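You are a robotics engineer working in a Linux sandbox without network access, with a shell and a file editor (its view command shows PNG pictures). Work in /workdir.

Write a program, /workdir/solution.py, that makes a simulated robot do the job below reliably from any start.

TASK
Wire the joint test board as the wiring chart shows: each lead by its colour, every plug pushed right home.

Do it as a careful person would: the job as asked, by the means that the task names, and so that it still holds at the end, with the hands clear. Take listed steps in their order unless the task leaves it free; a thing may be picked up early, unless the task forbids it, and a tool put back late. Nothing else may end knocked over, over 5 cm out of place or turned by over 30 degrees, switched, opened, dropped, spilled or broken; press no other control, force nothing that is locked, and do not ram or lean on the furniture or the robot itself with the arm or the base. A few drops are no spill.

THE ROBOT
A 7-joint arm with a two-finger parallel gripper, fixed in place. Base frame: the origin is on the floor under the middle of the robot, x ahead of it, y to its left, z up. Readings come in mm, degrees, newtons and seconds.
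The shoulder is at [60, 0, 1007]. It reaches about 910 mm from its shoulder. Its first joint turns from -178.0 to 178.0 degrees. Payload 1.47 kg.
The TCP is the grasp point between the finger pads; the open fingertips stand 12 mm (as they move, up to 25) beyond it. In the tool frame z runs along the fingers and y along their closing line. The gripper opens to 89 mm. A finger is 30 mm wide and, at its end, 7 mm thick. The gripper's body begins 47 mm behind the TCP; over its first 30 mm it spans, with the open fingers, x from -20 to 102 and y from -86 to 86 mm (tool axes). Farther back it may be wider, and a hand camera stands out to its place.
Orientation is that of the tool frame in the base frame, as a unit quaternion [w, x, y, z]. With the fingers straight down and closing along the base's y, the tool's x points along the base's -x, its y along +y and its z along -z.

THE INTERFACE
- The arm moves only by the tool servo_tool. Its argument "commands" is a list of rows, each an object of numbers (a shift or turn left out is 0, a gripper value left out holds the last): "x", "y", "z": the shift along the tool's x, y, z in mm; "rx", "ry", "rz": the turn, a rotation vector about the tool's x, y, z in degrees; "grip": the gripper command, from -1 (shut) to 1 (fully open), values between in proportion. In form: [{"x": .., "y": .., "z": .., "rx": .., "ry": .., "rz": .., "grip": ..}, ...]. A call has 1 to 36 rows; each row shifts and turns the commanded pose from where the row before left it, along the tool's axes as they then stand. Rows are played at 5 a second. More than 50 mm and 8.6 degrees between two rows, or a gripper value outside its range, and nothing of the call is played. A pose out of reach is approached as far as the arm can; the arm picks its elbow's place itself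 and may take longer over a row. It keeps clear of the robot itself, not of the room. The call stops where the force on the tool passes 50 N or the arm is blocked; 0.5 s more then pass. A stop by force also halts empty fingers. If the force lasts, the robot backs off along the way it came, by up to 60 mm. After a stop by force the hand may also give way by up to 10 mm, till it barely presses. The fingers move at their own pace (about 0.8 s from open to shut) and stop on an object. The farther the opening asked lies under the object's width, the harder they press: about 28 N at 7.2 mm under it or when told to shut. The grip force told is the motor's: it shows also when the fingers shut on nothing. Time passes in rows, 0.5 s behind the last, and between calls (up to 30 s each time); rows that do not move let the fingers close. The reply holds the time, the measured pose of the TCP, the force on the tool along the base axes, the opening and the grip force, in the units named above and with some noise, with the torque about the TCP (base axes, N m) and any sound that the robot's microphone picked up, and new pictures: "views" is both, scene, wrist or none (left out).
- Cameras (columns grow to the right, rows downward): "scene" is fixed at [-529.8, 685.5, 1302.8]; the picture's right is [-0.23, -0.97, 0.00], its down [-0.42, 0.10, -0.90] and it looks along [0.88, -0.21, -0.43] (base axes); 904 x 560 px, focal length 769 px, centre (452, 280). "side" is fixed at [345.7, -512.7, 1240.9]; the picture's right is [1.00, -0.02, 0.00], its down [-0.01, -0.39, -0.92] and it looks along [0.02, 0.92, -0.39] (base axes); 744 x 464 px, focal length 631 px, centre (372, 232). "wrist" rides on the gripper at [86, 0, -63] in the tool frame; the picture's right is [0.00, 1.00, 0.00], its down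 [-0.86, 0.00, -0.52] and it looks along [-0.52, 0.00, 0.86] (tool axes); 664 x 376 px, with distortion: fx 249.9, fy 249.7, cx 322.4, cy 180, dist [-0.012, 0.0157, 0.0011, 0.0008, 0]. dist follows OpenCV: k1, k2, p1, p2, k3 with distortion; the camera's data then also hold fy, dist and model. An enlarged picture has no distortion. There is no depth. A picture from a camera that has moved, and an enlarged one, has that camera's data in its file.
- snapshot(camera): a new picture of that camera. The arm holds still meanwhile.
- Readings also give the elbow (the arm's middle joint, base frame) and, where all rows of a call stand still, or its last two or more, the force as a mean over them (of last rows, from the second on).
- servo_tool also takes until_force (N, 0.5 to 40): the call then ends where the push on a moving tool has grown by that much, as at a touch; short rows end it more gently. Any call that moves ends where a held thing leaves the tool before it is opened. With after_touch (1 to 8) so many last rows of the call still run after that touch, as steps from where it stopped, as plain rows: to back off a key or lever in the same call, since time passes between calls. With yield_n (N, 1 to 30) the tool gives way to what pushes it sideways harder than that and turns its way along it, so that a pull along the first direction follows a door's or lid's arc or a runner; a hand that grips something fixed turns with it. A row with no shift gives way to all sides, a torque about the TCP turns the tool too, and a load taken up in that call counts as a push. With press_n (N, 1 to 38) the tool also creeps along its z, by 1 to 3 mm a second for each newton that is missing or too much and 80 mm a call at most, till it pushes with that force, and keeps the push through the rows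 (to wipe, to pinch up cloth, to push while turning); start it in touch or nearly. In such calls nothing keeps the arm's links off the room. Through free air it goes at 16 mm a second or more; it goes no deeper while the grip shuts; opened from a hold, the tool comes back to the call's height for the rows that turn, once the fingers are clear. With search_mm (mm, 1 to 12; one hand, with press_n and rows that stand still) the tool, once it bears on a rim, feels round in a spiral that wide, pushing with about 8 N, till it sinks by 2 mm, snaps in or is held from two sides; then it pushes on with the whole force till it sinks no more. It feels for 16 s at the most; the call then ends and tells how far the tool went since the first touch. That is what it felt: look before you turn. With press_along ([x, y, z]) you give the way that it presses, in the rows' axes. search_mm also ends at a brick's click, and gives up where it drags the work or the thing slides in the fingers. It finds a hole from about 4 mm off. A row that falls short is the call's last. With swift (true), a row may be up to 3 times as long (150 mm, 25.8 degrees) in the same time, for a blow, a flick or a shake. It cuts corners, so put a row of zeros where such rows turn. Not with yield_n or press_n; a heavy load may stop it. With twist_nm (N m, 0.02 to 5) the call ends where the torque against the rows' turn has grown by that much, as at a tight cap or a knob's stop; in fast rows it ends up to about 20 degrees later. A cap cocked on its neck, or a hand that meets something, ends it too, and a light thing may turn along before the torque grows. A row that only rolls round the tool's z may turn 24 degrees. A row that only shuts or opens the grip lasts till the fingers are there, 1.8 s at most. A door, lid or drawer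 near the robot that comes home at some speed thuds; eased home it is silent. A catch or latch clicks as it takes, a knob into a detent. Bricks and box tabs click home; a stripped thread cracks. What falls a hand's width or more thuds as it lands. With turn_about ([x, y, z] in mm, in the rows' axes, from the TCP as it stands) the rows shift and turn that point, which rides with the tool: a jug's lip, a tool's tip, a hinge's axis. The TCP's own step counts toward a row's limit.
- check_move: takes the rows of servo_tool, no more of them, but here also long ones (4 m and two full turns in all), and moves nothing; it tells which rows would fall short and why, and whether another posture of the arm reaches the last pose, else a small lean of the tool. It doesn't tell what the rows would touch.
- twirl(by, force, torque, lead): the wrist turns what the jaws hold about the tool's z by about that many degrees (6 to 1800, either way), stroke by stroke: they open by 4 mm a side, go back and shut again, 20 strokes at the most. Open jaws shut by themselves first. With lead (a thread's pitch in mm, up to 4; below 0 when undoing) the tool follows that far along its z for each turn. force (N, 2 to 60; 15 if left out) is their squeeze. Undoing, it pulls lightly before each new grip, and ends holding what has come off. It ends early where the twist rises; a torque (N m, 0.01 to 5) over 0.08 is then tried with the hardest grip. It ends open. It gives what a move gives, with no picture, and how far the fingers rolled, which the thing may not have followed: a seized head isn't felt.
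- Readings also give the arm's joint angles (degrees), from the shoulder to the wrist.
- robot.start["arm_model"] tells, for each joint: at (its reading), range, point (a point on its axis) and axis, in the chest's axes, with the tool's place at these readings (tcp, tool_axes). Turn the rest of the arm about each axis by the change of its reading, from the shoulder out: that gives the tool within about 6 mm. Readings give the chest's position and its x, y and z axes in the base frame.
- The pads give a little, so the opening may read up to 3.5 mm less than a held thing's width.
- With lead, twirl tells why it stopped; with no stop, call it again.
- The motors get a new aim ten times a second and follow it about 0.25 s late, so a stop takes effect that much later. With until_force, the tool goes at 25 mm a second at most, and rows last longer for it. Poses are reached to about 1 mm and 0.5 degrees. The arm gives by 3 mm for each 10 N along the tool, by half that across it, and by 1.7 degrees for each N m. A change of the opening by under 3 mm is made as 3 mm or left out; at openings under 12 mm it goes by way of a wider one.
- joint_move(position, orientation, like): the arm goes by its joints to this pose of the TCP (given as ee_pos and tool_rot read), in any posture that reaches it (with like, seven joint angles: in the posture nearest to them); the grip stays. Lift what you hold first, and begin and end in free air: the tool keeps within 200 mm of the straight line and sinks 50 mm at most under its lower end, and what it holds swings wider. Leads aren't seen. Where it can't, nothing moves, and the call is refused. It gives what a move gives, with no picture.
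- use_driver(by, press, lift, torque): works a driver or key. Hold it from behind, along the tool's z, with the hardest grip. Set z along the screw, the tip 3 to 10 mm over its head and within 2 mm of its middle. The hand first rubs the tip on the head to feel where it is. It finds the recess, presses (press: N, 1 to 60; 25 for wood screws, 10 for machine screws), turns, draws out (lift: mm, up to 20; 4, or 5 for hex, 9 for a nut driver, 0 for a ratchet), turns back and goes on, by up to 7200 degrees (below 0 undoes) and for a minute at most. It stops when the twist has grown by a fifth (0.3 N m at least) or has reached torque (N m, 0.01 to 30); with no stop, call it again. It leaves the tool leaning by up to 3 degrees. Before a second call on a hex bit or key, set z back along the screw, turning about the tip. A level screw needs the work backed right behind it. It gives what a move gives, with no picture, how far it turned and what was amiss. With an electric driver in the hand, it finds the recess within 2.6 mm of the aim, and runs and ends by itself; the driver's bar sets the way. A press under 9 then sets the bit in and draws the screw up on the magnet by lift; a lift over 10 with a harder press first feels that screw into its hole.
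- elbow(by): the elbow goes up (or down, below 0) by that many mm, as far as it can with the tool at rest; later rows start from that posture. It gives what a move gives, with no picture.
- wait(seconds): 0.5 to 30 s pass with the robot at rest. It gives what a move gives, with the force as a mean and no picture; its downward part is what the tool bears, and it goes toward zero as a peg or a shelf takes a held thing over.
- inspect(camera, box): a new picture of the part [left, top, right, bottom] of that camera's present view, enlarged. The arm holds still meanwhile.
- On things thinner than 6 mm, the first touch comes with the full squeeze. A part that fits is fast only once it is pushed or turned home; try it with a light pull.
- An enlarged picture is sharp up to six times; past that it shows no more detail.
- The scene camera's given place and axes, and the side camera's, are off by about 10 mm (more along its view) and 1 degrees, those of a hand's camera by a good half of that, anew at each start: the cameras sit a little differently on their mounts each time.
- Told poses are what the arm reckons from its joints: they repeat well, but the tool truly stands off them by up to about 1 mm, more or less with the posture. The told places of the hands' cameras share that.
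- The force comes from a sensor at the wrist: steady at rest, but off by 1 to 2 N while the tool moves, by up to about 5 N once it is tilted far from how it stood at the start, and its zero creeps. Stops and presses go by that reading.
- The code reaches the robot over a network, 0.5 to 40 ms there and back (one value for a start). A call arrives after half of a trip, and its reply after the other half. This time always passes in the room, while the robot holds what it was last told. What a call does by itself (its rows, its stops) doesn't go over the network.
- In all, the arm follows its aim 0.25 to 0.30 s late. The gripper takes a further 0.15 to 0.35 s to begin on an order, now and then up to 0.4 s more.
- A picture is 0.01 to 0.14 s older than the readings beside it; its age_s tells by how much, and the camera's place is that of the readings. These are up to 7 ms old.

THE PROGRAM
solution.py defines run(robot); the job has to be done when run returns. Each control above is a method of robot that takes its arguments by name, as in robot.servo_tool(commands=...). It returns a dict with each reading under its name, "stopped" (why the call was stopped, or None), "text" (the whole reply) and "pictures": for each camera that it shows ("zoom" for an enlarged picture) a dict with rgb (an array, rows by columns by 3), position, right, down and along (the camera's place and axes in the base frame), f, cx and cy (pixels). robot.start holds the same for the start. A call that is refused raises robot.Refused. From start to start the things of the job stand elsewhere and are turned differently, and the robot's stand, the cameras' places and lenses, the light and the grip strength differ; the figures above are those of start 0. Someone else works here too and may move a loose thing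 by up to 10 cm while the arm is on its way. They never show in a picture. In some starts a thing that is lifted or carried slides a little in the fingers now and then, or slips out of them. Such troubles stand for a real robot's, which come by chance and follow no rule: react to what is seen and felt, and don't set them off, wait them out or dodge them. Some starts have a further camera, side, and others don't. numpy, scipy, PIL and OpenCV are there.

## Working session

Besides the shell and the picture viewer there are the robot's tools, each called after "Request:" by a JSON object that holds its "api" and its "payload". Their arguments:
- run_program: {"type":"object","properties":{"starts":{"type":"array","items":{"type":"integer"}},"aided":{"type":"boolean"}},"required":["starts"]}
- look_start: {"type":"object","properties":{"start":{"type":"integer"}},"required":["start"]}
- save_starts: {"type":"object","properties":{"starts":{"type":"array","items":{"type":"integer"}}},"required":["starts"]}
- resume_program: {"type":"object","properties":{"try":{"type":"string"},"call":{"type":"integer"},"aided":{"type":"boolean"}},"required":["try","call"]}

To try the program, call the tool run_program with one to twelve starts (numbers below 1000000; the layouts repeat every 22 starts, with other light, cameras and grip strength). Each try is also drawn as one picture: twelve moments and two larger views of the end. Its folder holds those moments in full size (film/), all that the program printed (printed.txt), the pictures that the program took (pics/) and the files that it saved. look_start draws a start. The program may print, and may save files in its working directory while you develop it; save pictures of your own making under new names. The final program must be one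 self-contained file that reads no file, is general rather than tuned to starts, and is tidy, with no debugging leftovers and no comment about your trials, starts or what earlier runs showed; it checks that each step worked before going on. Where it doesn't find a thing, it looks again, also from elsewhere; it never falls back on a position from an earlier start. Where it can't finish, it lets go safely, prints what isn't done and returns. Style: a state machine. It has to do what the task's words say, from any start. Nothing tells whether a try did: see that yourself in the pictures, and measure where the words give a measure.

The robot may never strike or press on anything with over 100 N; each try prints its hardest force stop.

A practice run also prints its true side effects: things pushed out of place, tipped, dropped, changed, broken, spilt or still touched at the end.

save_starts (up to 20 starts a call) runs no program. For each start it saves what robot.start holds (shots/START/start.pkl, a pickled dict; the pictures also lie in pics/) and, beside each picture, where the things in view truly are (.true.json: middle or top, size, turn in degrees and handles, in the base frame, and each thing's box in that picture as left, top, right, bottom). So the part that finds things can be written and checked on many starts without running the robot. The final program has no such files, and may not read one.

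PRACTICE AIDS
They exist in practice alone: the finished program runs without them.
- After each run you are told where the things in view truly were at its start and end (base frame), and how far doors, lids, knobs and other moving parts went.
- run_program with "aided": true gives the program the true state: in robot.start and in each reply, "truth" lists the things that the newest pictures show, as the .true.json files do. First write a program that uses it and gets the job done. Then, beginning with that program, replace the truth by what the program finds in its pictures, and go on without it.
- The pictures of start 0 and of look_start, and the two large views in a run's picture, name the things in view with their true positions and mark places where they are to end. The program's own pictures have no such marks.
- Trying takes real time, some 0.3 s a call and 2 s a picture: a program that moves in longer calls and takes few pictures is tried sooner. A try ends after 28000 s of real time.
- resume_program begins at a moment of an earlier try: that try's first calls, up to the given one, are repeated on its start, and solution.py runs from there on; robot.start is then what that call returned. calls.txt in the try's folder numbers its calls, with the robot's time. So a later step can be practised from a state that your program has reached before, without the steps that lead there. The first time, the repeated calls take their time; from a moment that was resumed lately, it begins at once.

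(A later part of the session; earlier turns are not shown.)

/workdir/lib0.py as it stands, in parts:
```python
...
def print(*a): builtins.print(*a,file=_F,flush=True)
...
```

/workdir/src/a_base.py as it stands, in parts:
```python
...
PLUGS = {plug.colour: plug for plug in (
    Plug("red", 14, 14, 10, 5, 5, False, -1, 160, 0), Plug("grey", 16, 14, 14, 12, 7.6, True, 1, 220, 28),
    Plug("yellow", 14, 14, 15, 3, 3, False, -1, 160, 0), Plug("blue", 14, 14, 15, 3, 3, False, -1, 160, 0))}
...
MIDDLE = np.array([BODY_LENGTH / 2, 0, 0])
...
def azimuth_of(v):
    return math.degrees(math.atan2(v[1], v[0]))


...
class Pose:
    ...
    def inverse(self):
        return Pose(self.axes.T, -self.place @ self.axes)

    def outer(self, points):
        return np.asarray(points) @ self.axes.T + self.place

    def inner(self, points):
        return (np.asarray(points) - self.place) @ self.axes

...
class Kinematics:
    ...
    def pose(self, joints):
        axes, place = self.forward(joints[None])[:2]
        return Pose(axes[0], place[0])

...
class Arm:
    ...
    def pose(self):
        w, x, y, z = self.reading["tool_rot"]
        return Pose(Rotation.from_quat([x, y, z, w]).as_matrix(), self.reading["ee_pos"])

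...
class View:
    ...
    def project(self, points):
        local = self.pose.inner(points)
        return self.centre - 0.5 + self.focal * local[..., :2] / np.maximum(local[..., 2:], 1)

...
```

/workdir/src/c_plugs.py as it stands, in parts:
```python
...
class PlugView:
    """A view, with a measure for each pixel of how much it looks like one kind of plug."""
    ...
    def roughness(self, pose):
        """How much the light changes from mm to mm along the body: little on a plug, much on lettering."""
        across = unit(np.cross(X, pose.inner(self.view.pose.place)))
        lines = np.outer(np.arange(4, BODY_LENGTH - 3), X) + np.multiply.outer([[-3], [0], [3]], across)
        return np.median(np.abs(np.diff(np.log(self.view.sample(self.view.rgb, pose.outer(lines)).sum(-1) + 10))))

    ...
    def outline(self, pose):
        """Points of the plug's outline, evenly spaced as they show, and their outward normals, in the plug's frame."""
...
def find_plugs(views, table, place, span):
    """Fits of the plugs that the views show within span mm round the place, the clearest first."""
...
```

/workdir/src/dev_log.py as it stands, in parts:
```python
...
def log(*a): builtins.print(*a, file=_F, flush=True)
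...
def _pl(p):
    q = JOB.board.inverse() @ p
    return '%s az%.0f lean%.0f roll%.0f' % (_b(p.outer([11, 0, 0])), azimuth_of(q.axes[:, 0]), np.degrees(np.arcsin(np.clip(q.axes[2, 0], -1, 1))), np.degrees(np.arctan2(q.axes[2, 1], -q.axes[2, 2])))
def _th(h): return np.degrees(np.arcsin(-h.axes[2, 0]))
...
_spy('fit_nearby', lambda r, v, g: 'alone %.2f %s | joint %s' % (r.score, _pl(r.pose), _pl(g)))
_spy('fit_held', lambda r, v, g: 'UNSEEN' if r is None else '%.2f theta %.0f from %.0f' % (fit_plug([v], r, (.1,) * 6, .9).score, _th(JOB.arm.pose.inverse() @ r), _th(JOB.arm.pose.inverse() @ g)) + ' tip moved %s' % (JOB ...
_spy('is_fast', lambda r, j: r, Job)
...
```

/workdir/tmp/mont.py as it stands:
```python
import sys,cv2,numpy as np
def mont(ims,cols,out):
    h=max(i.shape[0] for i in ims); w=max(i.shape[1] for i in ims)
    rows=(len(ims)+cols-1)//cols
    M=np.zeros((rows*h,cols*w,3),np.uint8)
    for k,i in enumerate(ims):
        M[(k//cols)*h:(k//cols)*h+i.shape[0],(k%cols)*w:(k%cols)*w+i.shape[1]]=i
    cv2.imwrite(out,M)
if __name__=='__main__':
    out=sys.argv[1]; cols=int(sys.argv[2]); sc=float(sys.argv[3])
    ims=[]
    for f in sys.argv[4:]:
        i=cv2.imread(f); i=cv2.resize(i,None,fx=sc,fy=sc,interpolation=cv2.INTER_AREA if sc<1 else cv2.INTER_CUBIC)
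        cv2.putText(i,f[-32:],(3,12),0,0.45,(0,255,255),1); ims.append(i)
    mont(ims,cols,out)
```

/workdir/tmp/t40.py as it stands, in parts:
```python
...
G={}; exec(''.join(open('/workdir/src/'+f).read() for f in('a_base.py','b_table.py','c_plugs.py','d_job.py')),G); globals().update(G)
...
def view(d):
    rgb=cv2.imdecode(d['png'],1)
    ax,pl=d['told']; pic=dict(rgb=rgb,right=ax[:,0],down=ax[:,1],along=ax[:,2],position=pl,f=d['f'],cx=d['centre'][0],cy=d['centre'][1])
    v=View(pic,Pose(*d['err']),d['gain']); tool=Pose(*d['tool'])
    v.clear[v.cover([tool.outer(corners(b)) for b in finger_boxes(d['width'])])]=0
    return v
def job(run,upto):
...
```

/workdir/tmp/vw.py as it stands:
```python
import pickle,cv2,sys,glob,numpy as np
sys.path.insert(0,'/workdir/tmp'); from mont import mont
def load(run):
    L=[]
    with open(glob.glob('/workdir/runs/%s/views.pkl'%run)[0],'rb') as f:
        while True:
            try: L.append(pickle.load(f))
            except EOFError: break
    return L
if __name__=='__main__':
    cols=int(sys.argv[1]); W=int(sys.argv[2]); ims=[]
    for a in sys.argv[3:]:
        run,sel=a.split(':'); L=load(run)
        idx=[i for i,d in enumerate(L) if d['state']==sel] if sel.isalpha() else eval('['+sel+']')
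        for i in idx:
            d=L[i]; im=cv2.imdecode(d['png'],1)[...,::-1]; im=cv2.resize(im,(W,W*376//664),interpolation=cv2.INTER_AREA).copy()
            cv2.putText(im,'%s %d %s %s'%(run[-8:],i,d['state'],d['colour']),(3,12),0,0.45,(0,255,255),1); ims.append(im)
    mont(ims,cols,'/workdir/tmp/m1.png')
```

Request:
{"api": "run_program", "payload": {"starts": [3,5,2,7,9,14]}}

```text
start 3: the program ran to its end; ended at 619 s after 318 calls; force stops 0; side effects: none; picture: runs/035_start3/film.png
truly, at the start (base frame, mm): red lead middle [619.0, 275.0, 761.0]; red plug middle [530.0, 233.0, 765.0], turned -51.0 degrees; red plug middle [560.0, 196.0, 765.0], turned -51.0 degrees; grey lead middle [501.0, 421.0, 761.0]; grey plug middle [410.0, 378.0, 765.0], turned -51.0 degrees; grey plug middle [440.0, 340.0, 765.0], turned -51.0 degrees; yellow lead middle [560.0, 347.0, 761.0]; yellow plug middle [469.0, 304.0, 765.0], turned -51.0 degrees; yellow plug middle [499.0, 267.0, 765.0], turned -51.0 degrees; blue lead middle [679.0, 202.0, 761.0]; blue plug middle [587.0, 159.0, 765.0], turned -51.0 degrees; blue plug middle [617.0, 121.0, 765.0], turned -51.0 degrees; kitting board middle [566.0, 292.0, 754.0], turned -51.0 degrees
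truly, at the end (base frame, mm): red lead middle [189.0, 655.0, 903.0]; red plug middle [152.0, 609.0, 807.0], turned -45.0 degrees; red plug middle [231.0, 673.0, 819.0], turned 16.0 degrees; grey lead middle [240.0, 598.0, 834.0]; grey plug middle [191.0, 572.0, 805.0], turned -45.0 degrees; grey plug middle [297.0, 608.0, 817.0], turned -45.0 degrees; yellow lead middle [274.0, 520.0, 891.0]; yellow plug middle [274.0, 491.0, 805.0], turned -58.0 degrees; yellow plug middle [230.0, 535.0, 805.0], turned -61.0 degrees; blue lead middle [319.0, 532.0, 885.0]; blue plug middle [308.0, 459.0, 805.0], turned -59.0 degrees; blue plug middle [364.0, 544.0, 805.0], turned 105.0 degrees; joint test board middle [263.0, 572.0, 777.0], turned -44.0 degrees
truly, parts that move: test lamp switch turns from -7 (shut) to 7 (open) degrees: 7 at the start, 7 to 7 on the way, 7 at the end; tracker power switch turns from -7 (shut) to 7 (open) degrees: -7 at the start, -7 to -7 on the way, -7 at the end
t 618.6 survey:None@35

start 5: the program ran to its end; ended at 1048 s after 553 calls; force stops 0; side effects: none; picture: runs/035_start5/film.png
truly, at the start (base frame, mm): red lead middle [617.0, 179.0, 761.0]; red plug middle [534.0, 126.0, 765.0], turned -44.0 degrees; red plug middle [569.0, 93.0, 765.0], turned -44.0 degrees; grey lead middle [481.0, 309.0, 761.0]; grey plug middle [396.0, 255.0, 765.0], turned -44.0 degrees; grey plug middle [431.0, 222.0, 765.0], turned -44.0 degrees; yellow lead middle [549.0, 244.0, 761.0]; yellow plug middle [464.0, 189.0, 765.0], turned -44.0 degrees; yellow plug middle [499.0, 156.0, 765.0], turned -44.0 degrees; blue lead middle [686.0, 115.0, 761.0]; blue plug middle [600.0, 60.0, 765.0], turned -44.0 degrees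; blue plug middle [635.0, 27.0, 765.0], turned -44.0 degrees; kitting board middle [562.0, 189.0, 754.0], turned -44.0 degrees
truly, at the end (base frame, mm): red lead middle [230.0, 566.0, 899.0]; red plug middle [196.0, 518.0, 807.0], turned -135.0 degrees; red plug middle [264.0, 592.0, 819.0], turned 9.0 degrees; grey lead middle [292.0, 543.0, 843.0]; grey plug middle [241.0, 486.0, 805.0], turned -35.0 degrees; grey plug middle [340.0, 538.0, 817.0], turned -36.0 degrees; yellow lead middle [330.0, 453.0, 890.0]; yellow plug middle [336.0, 419.0, 805.0], turned -80.0 degrees; yellow plug middle [285.0, 455.0, 805.0], turned -51.0 degrees; blue lead middle [367.0, 469.0, 878.0]; blue plug middle [373.0, 393.0, 805.0], turned -49.0 degrees; blue plug middle [416.0, 485.0, 805.0], turned 117.0 degrees; joint test board middle [312.0, 497.0, 777.0], turned -35.0 degrees
truly, parts that move: test lamp switch turns from -7 (shut) to 7 (open) degrees: 7 at the start, 7 to 7 on the way, 7 at the end; tracker power switch turns from -7 (shut) to 7 (open) degrees: -7 at the start, -7 to -7 on the way, -7 at the end
t 1048.5 survey:None@34 put_back:red@120 survey:red@142 put_back:grey@387 survey:grey@408 put_back:yellow@632 survey:yellow@653 put_back:blue@876 survey:blue@898

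start 2: the program ran to its end; ended at 1837 s after 1101 calls; force stops 1, the hardest at 50 N; side effects: jb red lead a on the floor; jb red lead b on the floor; picture: runs/035_start2/film.png
truly, at the start (base frame, mm): red lead middle [675.0, 293.0, 761.0]; red plug middle [591.0, 242.0, 765.0], turned -44.0 degrees; red plug middle [625.0, 208.0, 765.0], turned -44.0 degrees; grey lead middle [541.0, 425.0, 761.0]; grey plug middle [456.0, 372.0, 765.0], turned -44.0 degrees; grey plug middle [490.0, 338.0, 765.0], turned -44.0 degrees; yellow lead middle [608.0, 359.0, 761.0]; yellow plug middle [522.0, 306.0, 765.0], turned -44.0 degrees; yellow plug middle [557.0, 272.0, 765.0], turned -44.0 degrees; blue lead middle [743.0, 228.0, 761.0]; blue plug middle [657.0, 174.0, 765.0], turned -44.0 degrees; blue plug middle [691.0, 141.0, 765.0], turned -44.0 degrees; joint test board middle [346.0, 564.0, 777.0], turned -42.0 degrees; kitting board middle [620.0, 304.0, 754.0], turned -44.0 degrees
truly, at the end (base frame, mm): red lead middle [429.0, 288.0, 9.0]; red plug middle [480.0, 294.0, 8.0], turned -114.0 degrees; red plug middle [458.0, 328.0, 10.0], turned 65.0 degrees; grey lead middle [331.0, 615.0, 843.0]; grey plug middle [274.0, 561.0, 805.0], turned -42.0 degrees; grey plug middle [380.0, 601.0, 818.0], turned -43.0 degrees; yellow lead middle [364.0, 534.0, 879.0]; yellow plug middle [361.0, 484.0, 805.0], turned -71.0 degrees; yellow plug middle [315.0, 525.0, 805.0], turned -57.0 degrees; blue lead middle [408.0, 531.0, 880.0]; blue plug middle [396.0, 453.0, 805.0], turned -56.0 degrees; blue plug middle [449.0, 540.0, 805.0], turned 20.0 degrees; joint test board middle [346.0, 565.0, 777.0], turned -42.0 degrees
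truly, parts that move: test lamp switch turns from -7 (shut) to 7 (open) degrees: 7 at the start, 7 to 7 on the way, 7 at the end; tracker power switch turns from -7 (shut) to 7 (open) degrees: -7 at the start, -7 to -7 on the way, -7 at the end
Not done: no red plug is home in POWER.
Not done: no red plug is home in 24 V OUT.
t 1836.6 survey:None@34 put_back:red@173 survey:red@197 unplug:red@238 unplug:red@357 unplug:red@471 swap_ends:red@510 unplug:red@662 unplug:red@818 unplug:red@938 swap_ends:red@978 put_back:grey@1306 survey:grey@1328 put_back:yellow@1526 survey:yellow@1550 put_back:blue@1743 survey:blue@1768

start 7: the program ran to its end; ended at 2604 s after 1176 calls; force stops 0; side effects: jb yellow lead b is still touched; jb grey lead is still touched; picture: runs/035_start7/film.png
truly, at the start (base frame, mm): red lead middle [636.0, 161.0, 761.0]; red plug middle [549.0, 115.0, 765.0], turned -48.0 degrees; red plug middle [581.0, 79.0, 765.0], turned -48.0 degrees; grey lead middle [512.0, 302.0, 761.0]; grey plug middle [423.0, 255.0, 765.0], turned -48.0 degrees; grey plug middle [455.0, 219.0, 765.0], turned -48.0 degrees; yellow lead middle [574.0, 231.0, 761.0]; yellow plug middle [485.0, 184.0, 765.0], turned -48.0 degrees; yellow plug middle [517.0, 148.0, 765.0], turned -48.0 degrees; blue lead middle [699.0, 91.0, 761.0]; blue plug middle [610.0, 43.0, 765.0], turned -48.0 degrees; blue plug middle [641.0, 7.0, 765.0], turned -48.0 degrees; kitting board middle [582.0, 176.0, 754.0], turned -48.0 degrees
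truly, at the end (base frame, mm): red lead middle [310.0, 541.0, 856.0]; red plug middle [343.0, 592.0, 819.0], turned -179.0 degrees; red plug middle [251.0, 552.0, 807.0], turned 117.0 degrees; grey lead middle [442.0, 323.0, 763.0]; grey plug middle [377.0, 319.0, 760.0], turned 48.0 degrees; grey plug middle [448.0, 362.0, 760.0], turned 95.0 degrees; yellow lead middle [422.0, 398.0, 823.0]; yellow plug middle [337.0, 405.0, 805.0], turned -75.0 degrees; yellow plug middle [430.0, 282.0, 768.0], turned -6.0 degrees; blue lead middle [699.0, 91.0, 761.0]; blue plug middle [609.0, 43.0, 765.0], turned -48.0 degrees; blue plug middle [641.0, 8.0, 765.0], turned -48.0 degrees; kitting board middle [582.0, 176.0, 754.0], turned -48.0 degrees; joint test board middle [347.0, 486.0, 777.0], turned -59.0 degrees; violet test lamp cord middle [756.0, 357.0, 756.0]; test lamp switch middle [691.0, 605.0, 779.0], turned to 7.0 degrees (shut -7.0, open 7.0)
truly, parts that move: test lamp switch turns from -7 (shut) to 7 (open) degrees: 7 at the start, 7 to 7 on the way, 7 at the end; tracker power switch turns from -7 (shut) to 7 (open) degrees: -7 at the start, -7 to -7 on the way, -7 at the end
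t 2604.4 survey:None@36 dropped:red@90 dropped:grey@307 unplug:grey@471 unplug:grey@563 swap_ends:grey@606 unplug:grey@744 unplug:grey@838 unplug:grey@928 swap_ends:grey@970 unplug:grey@1113 unplug:grey@1204 unplug:grey@1296 swap_ends:grey@1338 unplug:grey@1476 unplug:grey@1567 unplug:grey@1662 swap_ends:grey@1705 unplug:grey@1850 unplug:grey@1945 unplug:grey@2035 swap_ends:grey@2078 unplug:grey@2218 unplug:grey@2309 unplug:grey@2399 swap_ends:grey@2442

start 9: the program ran to its end; ended at 1588 s after 886 calls; force stops 0; side effects: none; picture: runs/035_start9/film.png
truly, at the start (base frame, mm): red lead middle [570.0, 180.0, 761.0]; red plug middle [484.0, 131.0, 765.0], turned -46.0 degrees; red plug middle [518.0, 97.0, 765.0], turned -46.0 degrees; grey lead middle [440.0, 316.0, 761.0]; grey plug middle [353.0, 266.0, 765.0], turned -46.0 degrees; grey plug middle [386.0, 231.0, 765.0], turned -46.0 degrees; yellow lead middle [505.0, 248.0, 761.0]; yellow plug middle [418.0, 197.0, 765.0], turned -46.0 degrees; yellow plug middle [451.0, 163.0, 765.0], turned -46.0 degrees; blue lead middle [636.0, 113.0, 761.0]; blue plug middle [548.0, 62.0, 765.0], turned -46.0 degrees; blue plug middle [581.0, 27.0, 765.0], turned -46.0 degrees; kitting board middle [516.0, 193.0, 754.0], turned -46.0 degrees
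truly, at the end (base frame, mm): red lead middle [235.0, 611.0, 901.0]; red plug middle [185.0, 575.0, 807.0], turned -75.0 degrees; red plug middle [278.0, 614.0, 819.0], turned -15.0 degrees; grey lead middle [195.0, 279.0, 625.0]; grey plug middle [219.0, 290.0, 762.0], turned -73.0 degrees; grey plug middle [184.0, 280.0, 460.0], turned 11.0 degrees; yellow lead middle [289.0, 485.0, 868.0]; yellow plug middle [272.0, 428.0, 805.0], turned 15.0 degrees; yellow plug middle [241.0, 481.0, 805.0], turned -59.0 degrees; blue lead middle [342.0, 433.0, 897.0]; blue plug middle [296.0, 388.0, 805.0], turned -74.0 degrees; blue plug middle [373.0, 454.0, 805.0], turned 3.0 degrees; joint test board middle [282.0, 509.0, 777.0], turned -59.0 degrees; wiring chart middle [343.0, 797.0, 883.0], turned -45.0 degrees
truly, parts that move: test lamp switch turns from -7 (shut) to 7 (open) degrees: 7 at the start, 7 to 7 on the way, 7 at the end; tracker power switch turns from -7 (shut) to 7 (open) degrees: -7 at the start, -7 to -7 on the way, -7 at the end
Not done: no grey plug is home in JOINT ENCODER.
Not done: no grey plug is home in DRIVE ENCODER.
t 1588.4 survey:None@35 dropped:red@172 dropped:grey@306 unplug:grey@448 unplug:grey@546 swap_ends:grey@590 unplug:grey@737 unplug:grey@857 put_back:grey@936 survey:grey@955 dropped:yellow@1259 dropped:blue@1526

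start 14: the program ran to its end; ended at 982 s after 507 calls; force stops 0; side effects: none; picture: runs/035_start14/film.png
truly, at the start (base frame, mm): red lead middle [691.0, 286.0, 761.0]; red plug middle [606.0, 236.0, 765.0], turned -45.0 degrees; red plug middle [640.0, 202.0, 765.0], turned -45.0 degrees; grey lead middle [559.0, 420.0, 761.0]; grey plug middle [473.0, 368.0, 765.0], turned -45.0 degrees; grey plug middle [506.0, 334.0, 765.0], turned -45.0 degrees; yellow lead middle [625.0, 353.0, 761.0]; yellow plug middle [538.0, 301.0, 765.0], turned -45.0 degrees; yellow plug middle [572.0, 267.0, 765.0], turned -45.0 degrees; blue lead middle [758.0, 220.0, 761.0]; blue plug middle [671.0, 168.0, 765.0], turned -45.0 degrees; blue plug middle [705.0, 134.0, 765.0], turned -45.0 degrees; joint test board middle [358.0, 599.0, 777.0], turned -43.0 degrees
truly, at the end (base frame, mm): red lead middle [285.0, 680.0, 902.0]; red plug middle [246.0, 634.0, 807.0], turned -58.0 degrees; red plug middle [324.0, 699.0, 819.0], turned 2.0 degrees; grey lead middle [361.0, 604.0, 896.0]; grey plug middle [392.0, 636.0, 817.0], turned -43.0 degrees; grey plug middle [287.0, 597.0, 805.0], turned -43.0 degrees; yellow lead middle [370.0, 578.0, 873.0]; yellow plug middle [326.0, 560.0, 805.0], turned -149.0 degrees; yellow plug middle [372.0, 518.0, 805.0], turned -58.0 degrees; blue lead middle [414.0, 558.0, 886.0]; blue plug middle [406.0, 487.0, 805.0], turned -58.0 degrees; blue plug middle [461.0, 572.0, 805.0], turned 110.0 degrees; joint test board middle [358.0, 599.0, 777.0], turned -43.0 degrees; wiring chart middle [452.0, 905.0, 883.0], turned -45.0 degrees
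truly, parts that move: test lamp switch turns from -7 (shut) to 7 (open) degrees: 7 at the start, 7 to 7 on the way, 7 at the end; tracker power switch turns from -7 (shut) to 7 (open) degrees: -7 at the start, -7 to -7 on the way, -7 at the end; log key slides from 0 (shut) to 5 (open) mm: -0 at the start, -0 to -0 on the way, -0 at the end
t 982.2 survey:None@32 unplug:grey@326 pick:yellow@545 pick:yellow@577 pick:yellow@602 unplug:yellow@632 put_back:blue@816 survey:blue@838
```

```bash
cd /workdir/tmp; grep -h FAULTS ../runs/035*/dbg.txt; python3 sm.py 035_start3 | sed -n 5,6p | cut -c1-250;  python3 sm.py 035_start2 | cut -c1-260 | head -24; python3 sm.py 035_start7 | cut -c1-240 | head -22
```

```text
FAULTS 14 0.0 ['wrong:grey', 'wrong:yellow', 'back:blue1']
FAULTS 2 0.0 ['back:red2', 'back:grey2', 'back:yellow2', 'back:blue2']
FAULTS 3 0.0 ['wrong:grey']
FAULTS 5 0.0 ['back:red1', 'back:grey1', 'back:yellow1', 'back:blue1']
FAULTS 7 0.0 ['lift:red1', 'high:grey1', 'lift:yellow2', 'drop:blue1']
FAULTS 9 0.0 ['drop:red2', 'drop:grey1', 'high:yellow1', 'drop:blue2']
176 gre JOIN F[0.85 [287,-45,16]L-4;0.85 [240,-39,16]L-5] +3 +4 (c4 th28 d1.5 w16.0) spot[218,19] S:[ 0.6 -0.8 -0. ] sw0 H0.85/25 SNAP
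267 gre DRIV F[0.91 [221,173,8]L10] +3 +4 (c1 th28 d4.5 w16.0) S:[ 0.3 0.2 -0. ] sw0 H0.82/21 SNAP
== 035_start2
SURVEY
39 red POWE F[0.96 [445,-84,16]L0;0.96 [397,-81,16]L-0] +3 +4 (c14 th20 d0.0 w14.0) spot[30,-135] S:[-0.4 -0.6 -0. ] sw-15 H0.98/19 SNAP
120 red 24 F[0.92 [17,-131,14]L42] +3 +4 (c7 th28 d6.0 w14.0) S:[-0.4 -0.7 -0. ] sw45 PUT_BACK SURVEY <thud>
202 red 24 F[0.95 [-152,19,13]L9] UNPLUG <pop> spot[81,-133] S:[-0.2 -0.7 -0. ] sw0 H0.98/27 SNAP
288 red 24 F[] F[] F[] F[0.86 [-106,-50,55]L86] F[] UNPLUG <pop> spot[62,-139] S:[-0.4 -0.8 -0. ] sw0 H0.97/27 SNAP
404 red 24 F[] F[] F[] F[0.89 [-106,-50,55]L86] F[] UNPLUG <pop> spot[30,-135]
510 red POWE F[0.97 [169,-154,8]L0] +3 +4 (c7 th28 d-0.0 w14.0) spot[30,-135] S:[-0.1 -0.7 -0. ] sw0 H0.97/24 SNAP
593 red 24 F[] F[] F[] F[] F[0.75 [-101,-42,77]L-35] UNPLUG <pop> spot[62,-139] S:[-0.1 -0.7 -0. ] sw0 H0.94/29 nosnap SNAP <pop> S:[-0.1 -0.6 -0. ] sw0 H0.94/19 nosnap SNAP
751 red 24 F[] F[] F[] F[] F[] UNPLUG <pop> spot[81,-133] S:[-0.1 -0.6 -0. ] sw0 H0.95/31 nosnap SNAP
872 red 24 F[] F[] F[] F[] F[] UNPLUG <pop> spot[30,-135] <thud,thud>
978 red POWE F[] F[] F[] F[] F[] F[] F[]
1022 red POWE F[] F[] F[] F[] F[] F[]
1058 red POWE F[] F[] F[] F[] F[] F[]
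1097 red POWE F[] F[] F[] F[] F[] F[]
1133 red POWE F[] F[] F[] F[] F[] F[]
1169 gre JOIN F[0.81 [209,-71,19]L-11;0.78 [257,-74,16]L2] +3 +4 (c8 th28 d1.5 w16.4) spot[218,19] S:[-0.6 -0.8 -0. ] sw0 H0.85/23 SNAP
1255 gre DRIV F[0.78 [201,24,14]L7] +3 +4 (c14 th28 d1.5 w14.0) S:[ 0.6 -0.1 -0. ] sw90 PUT_BACK SURVEY
1333 gre DRIV F[0.79 [186,-117,18]L33] +3 +4 (c10 th28 d6.0 w16.0) S:[-0.2 -0.6 -0. ] sw0 H0.85/27 SNAP
1389 yel CHA F[0.96 [351,-78,17]L0;0.96 [303,-75,17]L1] +3 +4 (c11 th24 d0.0 w14.0) spot[224,-50] S:[-0.4 -0.7 -0. ] sw-30 H0.99/22 SNAP
1468 yel CURR F[0.96 [221,-37,21]L6] +3 +4 (c22 th28 d3.0 w14.4) S:[ 0.2 -0.4 -0. ] sw-15 PUT_BACK SURVEY
1554 yel CURR F[0.91 [178,101,14]L31] +3 +4 (c4 th28 d6.0 w14.0) S:[-0.1 -0.7] sw-15 H0.99/28 SNAP
1612 blu CHB F[0.96 [491,-85,15]L2;0.96 [538,-87,16]L2] +3 +4 (c21 th16 d0.0 w14.4) spot[270,-50] S:[-0.4 -0.5] sw-15 H0.99/13 SNAP
1693 blu FORC F[0.94 [259,-41,17]L2] +3 +4 (c13 th28 d-0.0 w14.4) S:[-0.1 0.3] sw60 PUT_BACK SURVEY
== 035_start7
SURVEY
42 red POWE F[0.97 [469,-12,16]L1;0.97 [421,-21,16]L-1] +3 +4 (c5 th28 d0.0 w14.0) spot[9,-161] <thud> DROPPED
90 red POWE F[0.94 [415,111,17]L5] +3 +4 (c5 th28 d0.0 w14.0) spot[36,-153] S:[ 0. 0.1 -0. ] sw0 H0.97/27 nosnap SNAP
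192 red 24 F[0.97 [-9,-149,11]L17] +3 +4 (c3 th28 d6.0 w14.0) S:[-0.2 0.9 -0. ] sw60 H0.76/27 SNAP
248 gre JOIN F[0.90 [284,-48,16]L-0;0.85 [236,-57,17]L-4] +3 +4 (c3 th28 d1.5 w16.0) spot[218,19] <thud> DROPPED
307 gre JOIN F[0.91 [221,17,17]L-0;0.85 [184,2,13]L12] +3 +4 (c30 th28 d1.5 w14.3) spot[211,-11] S:[ 0.4 1.1 -0. ] sw90 H0.82/25 SNAP
396 gre DRIV F[0.60 [151,-37,16]L27] F[0.59 [5,51,65]L-27] F[] F[] F[] UNPLUG <pop> spot[220,50] S:[-0.3 -0.5 -0. ] sw0 H0.86/28 SNAP
522 gre DRIV F[0.83 [170,213,7]L-1] UNPLUG <pop> spot[218,19]
606 gre JOIN F[0.86 [165,42,11]L11] +3 +4 (c36 th28 d1.5 w14.0) spot[211,-11] S:[-0.4 1.2 -0. ] sw90 H0.81/26 SNAP
703 gre DRIV F[0.79 [148,75,15]L8] UNPLUG <pop> spot[218,19] S:[-0.3 -0.6 -0. ] sw0 H0.92/27 SNAP
796 gre DRIV F[0.86 [149,94,9]L-0] UNPLUG <pop> spot[220,50] S:[ 0.1 -0.5 -0. ] sw0 H0.90/28 SNAP
889 gre DRIV F[0.82 [148,86,9]L-4] UNPLUG <pop> spot[218,19]
970 gre JOIN F[0.90 [165,41,11]L4] F[0.90 [165,41,12]L-2;0.70 [181,-75,9]L12] +3 +4 (c13 th28 d3.0 w14.3) spot[211,-11] S:[ 0.2 1.4 -0. ] sw90 H0.80/27 SNAP
1071 gre DRIV F[0.79 [150,64,11]L8] UNPLUG <pop> spot[218,19] S:[-0. -0.3 -0. ] sw0 H0.86/28 SNAP
1164 gre DRIV F[0.85 [148,83,10]L-5] UNPLUG <pop> spot[220,50] S:[-0. -0.7 -0. ] sw0 H0.88/28 SNAP
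1256 gre DRIV F[0.80 [148,92,9]L-6] UNPLUG <pop> spot[218,19]
1338 gre JOIN F[0.90 [156,36,10]L1] F[0.83 [157,35,14]L-3;0.68 [181,-73,10]L13] +3 +4 (c12 th28 d4.5 w14.0) spot[211,-11] S:[ 0.1 1.3 -0. ] sw90 H0.80/27 SNAP
1434 gre DRIV F[0.77 [148,69,17]L25] UNPLUG <pop> spot[218,19] S:[-0. -0.1 -0. ] sw0 H0.89/27 SNAP
1527 gre DRIV F[0.82 [148,90,10]L-4] UNPLUG <pop> spot[220,50] S:[-0.2 -0.4 -0. ] sw0 H0.87/28 SNAP
1618 gre DRIV F[] F[0.77 [-34,110,9]L3] UNPLUG <pop> spot[218,19]
1705 gre JOIN F[0.87 [156,30,11]L2] F[0.84 [156,29,14]L-1;0.74 [185,-71,12]L16] +3 +4 (c12 th28 d6.0 w14.0) spot[211,-11] S:[-0.1 2.1 -0. ] sw90 H0.79/26 SNAP
```

```bash
cd /workdir/tmp; python3 - <<'E'
from vw import load
for r in ('035_start2','035_start7','035_start9'):
    L=load(r); print(r,' '.join('%d@%d'%(d['n'],d['time']) for d in L if d['state']=='find' and d['time']<1000))
E
python3 sm.py 035_start9 | cut -c1-240 | head -22; grep -n "^## put_back" -A16 ../runs/035_start2/dbg.txt | head -18 | cut -c1-200
```

```text
035_start2 6@41 7@45 12@126 13@129 23@205 24@208 27@294 28@297 29@300 30@303 31@308 32@310 33@315 34@318 35@323 36@326 39@411 40@413 41@416 42@419 43@425 44@428 45@432 46@434 47@438 48@440 49@513 50@516 55@599 56@603 57@606 58@609 59@613 60@615 61@620 62@623 63@628 64@631 69@757 70@760 71@763 72@766 73@769 74@772 75@776 76@779 77@784 78@787 81@877 82@880 83@883 84@885 85@889 86@892 87@895 88@899 89@904 90@907 91@981 92@984 93@987 94@991 95@994 96@997
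035_start7 6@44 7@48 10@95 11@98 16@198 17@201 22@255 23@257 26@311 27@314 32@404 33@406 34@411 35@414 36@419 37@423 38@429 39@432 40@436 41@439 44@528 45@531 46@609 47@613 52@709 53@712 56@802 57@805 60@895 61@897 62@974 63@978 64@983 65@986
035_start9 6@42 7@45 12@125 13@128 18@177 19@179 24@231 25@234 30@310 31@313 36@401 37@403 38@407 39@410 40@415 41@418 44@506 45@509 46@514 47@517 48@593 49@597 50@603 51@605 52@611 53@615 58@696 59@700 60@704 61@707 64@793 65@796 66@800 67@803 68@808 69@811 70@817 71@820 72@825 73@827 84@962 85@965 86@970 87@973 88@976 89@981 90@988 91@990 92@996 93@999
== 035_start9
SURVEY
40 red POWE F[0.97 [474,-10,16]L0;0.97 [428,-21,16]L-0] +3 +4 (c5 th28 d-0.0 w14.0) spot[1,-169] S:[ 0.3 0. -0. ] sw-15 H0.99/28 SNAP
119 red 24 F[0.91 [-5,-142,13]L39] +3 +4 (c8 th28 d6.0 w14.0) S:[ 0.6 0.6 -0. ] sw75 H> fit_held UNSEEN DROPPED
172 red 24 F[0.88 [-22,50,64]L2] +3 +4 (c26 th20 d0.0 w14.0) S:[ 0.1 0.5 -0. ] sw45 H0.99/20 SNAP
225 gre JOIN F[0.88 [292,-53,17]L-1;0.86 [245,-63,18]L-4] +3 +4 (c3 th28 d1.5 w15.8) spot[218,19] S:[-0.1 0. -0. ] sw0 H> fit_held UNSEEN DROPPED
306 gre JOIN F[0.84 [232,80,16]L4] +3 +4 (c7 th28 d-0.0 w16.6) spot[220,50] S:[-0.4 -0.8 -0. ] sw0 H0.85/25 SNAP
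394 gre DRIV F[0.72 [150,83,13]L11] F[0.71 [151,83,13]L13;0.70 [0,50,59]L-32] F[0.78 [151,83,12]L12] UNPLUG <pop> spot[211,-11] S:[-0. -0. -0.] sw0 H0.85/25 SNAP
499 gre DRIV F[0.75 [150,77,14]L18] F[0.75 [148,77,13]L13] UNPLUG <pop> spot[218,19]
590 gre JOIN F[0.82 [152,-13,10]L4] F[0.73 [150,-12,8]L12] F[0.80 [178,-116,13]L25;0.66 [152,-11,10]L5] +3 +4 (c1 th28 d6.0 w16.6) spot[218,19] S:[-0.4 -1.2 -0. ] sw0 H0.86/27 SNAP
690 gre DRIV F[0.70 [148,65,15]L20] F[0.78 [148,65,13]L15;0.70 [1,51,59]L-27] UNPLUG <pop> spot[220,50] S:[ 0.2 0.2 -0. ] sw0 H0.82/24 SNAP
787 gre DRIV F[0.69 [150,75,15]L18] F[0.74 [148,75,14]L16] F[0.63 [148,78,12]L-4] F[] F[] UNPLUG <pop> spot[211,-11] S:[-0.1 0.2 -0. ] sw0 H> fit_held UNSEEN nosnap nosnap S:[-0. 0.1 -0. ] sw0 H> fit_held UNSEEN PUT_BACK SURVEY
960 gre JOIN F[0.76 [155,-166,15]L-28] F[] F[0.77 [155,-167,13]L-23] F[] F[] F[] F[]
1012 gre JOIN F[] F[0.76 [155,-167,13]L-23] F[] F[] F[] F[]
1059 gre JOIN F[] F[0.76 [155,-167,13]L-22] F[] F[] F[] F[]
1107 gre JOIN F[] F[0.77 [155,-167,13]L-22] F[] F[] F[] F[]
1157 gre JOIN F[] F[0.76 [155,-167,13]L-23] F[] F[] F[] F[]
1205 yel CHA F[0.96 [336,-43,17]L1;0.96 [383,-32,17]L-1] +3 +4 (c4 th28 d1.5 w14.0) spot[224,-50] <thud> DROPPED
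1259 yel CHA F[0.99 [240,-39,16]L-0;0.99 [205,-59,10]L4] +3 +4 (c43 th28 d-3.0 w14.0) spot[221,-17] S:[-0. -0.4] sw-15 H0.97/28 SNAP
1338 yel CURR F[0.94 [164,-22,15]L33;0.65 [70,-49,58]L-32] +3 +4 (c7 th28 d6.0 w14.0) S:[0.8 0.1] sw0 H0.98/27 SNAP
1393 blu CHB F[0.96 [519,0,15]L1;0.96 [566,11,16]L2] +3 +4 (c6 th28 d0.0 w14.0) spot[270,-50] S:[ 0.3 -0.2] sw-15 H0.96/28 SNAP
1474 blu FORC F[0.94 [263,-28,17]L0] +3 +4 (c17 th28 d-1.5 w14.0) S:[0. 0. 0.] sw60 H> fit_held UNSEEN DROPPED
112:## put_back red 24 V OUT 152.8
113-    #89 leg 155.7 [-82, 5, 141] az120 t40 J [64, 27, 0, 108, 96, 32, -82] F2 w 14.0  []
114-    #90 leg 157.5 [-125, 13, 140] az80 t9 J [68, 31, -1, 100, 79, 34, -29] F2 w 14.0  []
115-    #91 leg 159.3 [-168, 21, 142] az33 t-18 J [71, 36, -1, 90, 60, 36, 26] F2 w 14.0  []
116-    #92 leg 161.2 [-211, 29, 140] az1 t-31 J [74, 42, 0, 79, 40, 38, 82] F3 w 14.0  []
117-    #93 leg 163.0 [-251, 37, 132] az-31 t-28 J [78, 50, 0, 67, 21, 40, 137] F7 w 14.0  []
118-    #95 move 165.8 [-256, 37, 105] az-30 t-28 J [78, 52, 0, 67, 22, 38, 136] F2 w 14.0  []
119-    #96 move 169.6 [-255, 37, 51] az-30 t-28 J [78, 57, 2, 67, 22, 34, 134] F2 w 14.0 ['stopped in row 16: the force on the tool changed by as much as was asked; the commanded pose now lies on the
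120-    #97 grip 170.7 [-257, 37, 51] az-30 t-28 J [78, 57, 2, 67, 22, 33, 134] F1 w 32.0  []
121-    #98 move 172.9 [-215, 13, 158] az-30 t-28 J [76, 39, 1, 81, 23, 38, 133] F2 w 32.0  []
122-## survey red 24 V OUT 172.9
123-    #100 grip 174.4 [-216, 13, 159] az-30 t-28 J [76, 39, 1, 81, 23, 38, 133] F2 w 0.0  []
124-    #101 leg 175.4 [-216, 13, 234] az-30 t-28 J [76, 35, -1, 74, 20, 48, 137] F1 w 0.0  []
125-    #102 leg 177.1 [-139, -10, 239] az13 t-14 J [71, 23, 2, 91, 14, 44, 90] F1 w 0.0 ['heard: thud'] []
126-    #103 leg 178.8 [-62, -34, 260] az63 t9 J [63, 13, 5, 101, 7, 45, 45] F1 w 0.0  []
127-    #104 leg 180.4 [16, -57, 311] az105 t20 J [57, 3, 6, 105, 0, 52, 0] F0 w 0.0  []
128-    look 17 750
--
```

```bash
cd /workdir/tmp; python3 vw.py 3 520 035_start2:23,27,33 035_start7:26,32,44,46,56,62 035_start9:30,36,48
```

```text
(no output)
```

View /workdir/tmp/m1.png

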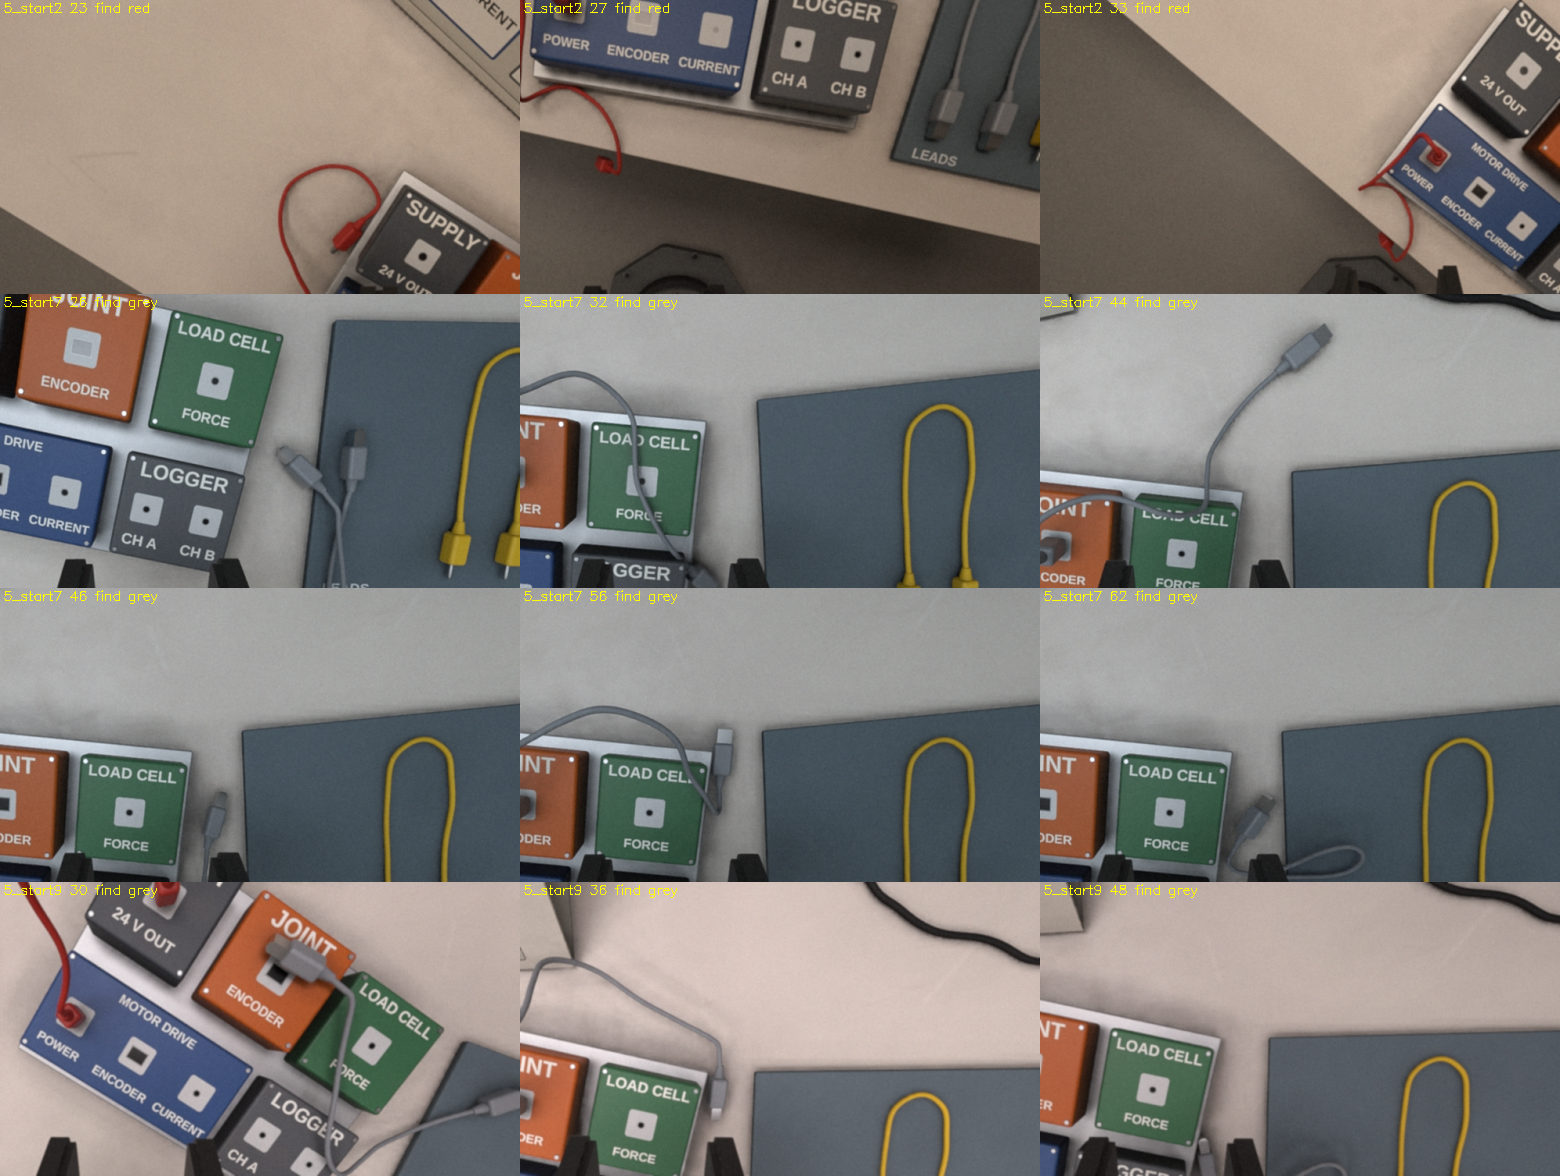

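```bash
cd /workdir/tmp; cat > t51.py <<'E'
from t40 import *
from mont import mont
run,a,b=sys.argv[1],int(sys.argv[2]),int(sys.argv[3]); L=load(run)
j,d=job(run,lambda d:d['n']==b); plug=PLUGS[d['colour']]
vs=[PlugView(view(L[i]),plug,j.board) for i in (a,b)]
fp=G['fit_plug']; log=[]
def spy(v,g,*a,**k):
    f=fp(v,g,*a,**k)
    if k.get('reach')==5: log.append(f)
    return f
G['fit_plug']=spy
R=find_plugs(vs,j.table,d['target'],d['span'])
for f in log:
    q=j.board.inverse()@f.pose; print('%.2f'%f.score,np.round(f.scores,2).tolist(),q.outer(MIDDLE),'az%.0f lean%.0f'%(azimuth_of(q.axes[:,0]),np.degrees(np.arcsin(q.axes[2,0]))),'rough',[round(float(v.roughness(f.pose)),3) for v in vs])
print([(round(f.score,2),j.board.inner(f.pose.outer(MIDDLE))) for f in R])
ims=[]
for v in vs:
    im=np.clip(v.view.rgb*1.3,0,255).astype(np.uint8)[...,::-1].copy()
    for f in log[:3]:
        for q in v.view.project(f.pose.outer(v.outline(f.pose)[0])): im[min(max(int(q[1]),0),375),min(max(int(q[0]),0),663)]=(0,255,0)
    ims+=[im,np.repeat((v.like*255).astype(np.uint8)[...,None],3,2)]
mont(ims,2,'/workdir/tmp/m1.png')
E
python3 t51.py 035_start9 30 31
```

```text
0.84 [0.81, 0.87] [231.  79.  17.] az-130 lean4 rough [0.011, 0.008]
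0.59 [0.58, 0.6] [231.  78.  14.] az39 lean-9 rough [0.01, 0.009]
0.84 [0.81, 0.87] [231.  79.  17.] az-130 lean5 rough [0.011, 0.007]
0.38 [0.42, 0.35] [-4. 61. 66.] az-5 lean-6 rough [0.017, 0.015]
0.40 [0.5, 0.3] [10. 64. 59.] az-180 lean-2 rough [0.009, 0.021]
0.41 [0.43, 0.39] [10. 60. 69.] az-154 lean-0 rough [0.011, 0.026]
0.41 [0.35, 0.48] [13. 60. 77.] az-138 lean73 rough [0.01, 0.014]
0.42 [0.49, 0.34] [-5. 60. 67.] az30 lean-32 rough [0.021, 0.027]
0.37 [0.41, 0.32] [11. 61. 69.] az170 lean-6 rough [0.015, 0.025]
0.27 [0.26, 0.28] [-15.  63.  65.] az-23 lean21 rough [0.027, 0.021]
0.27 [0.25, 0.3] [189.  30.   9.] az42 lean-2 rough [0.048, 0.019]
0.37 [0.31, 0.42] [59. 74. 47.] az-98 lean-13 rough [0.054, 0.017]
0.40 [0.39, 0.42] [73. 27. 67.] az133 lean50 rough [0.026, 0.024]
0.43 [0.43, 0.42] [17. 60. 82.] az17 lean31 rough [0.027, 0.013]
[(np.float64(0.84), array([231.,  79.,  16.]))]
```

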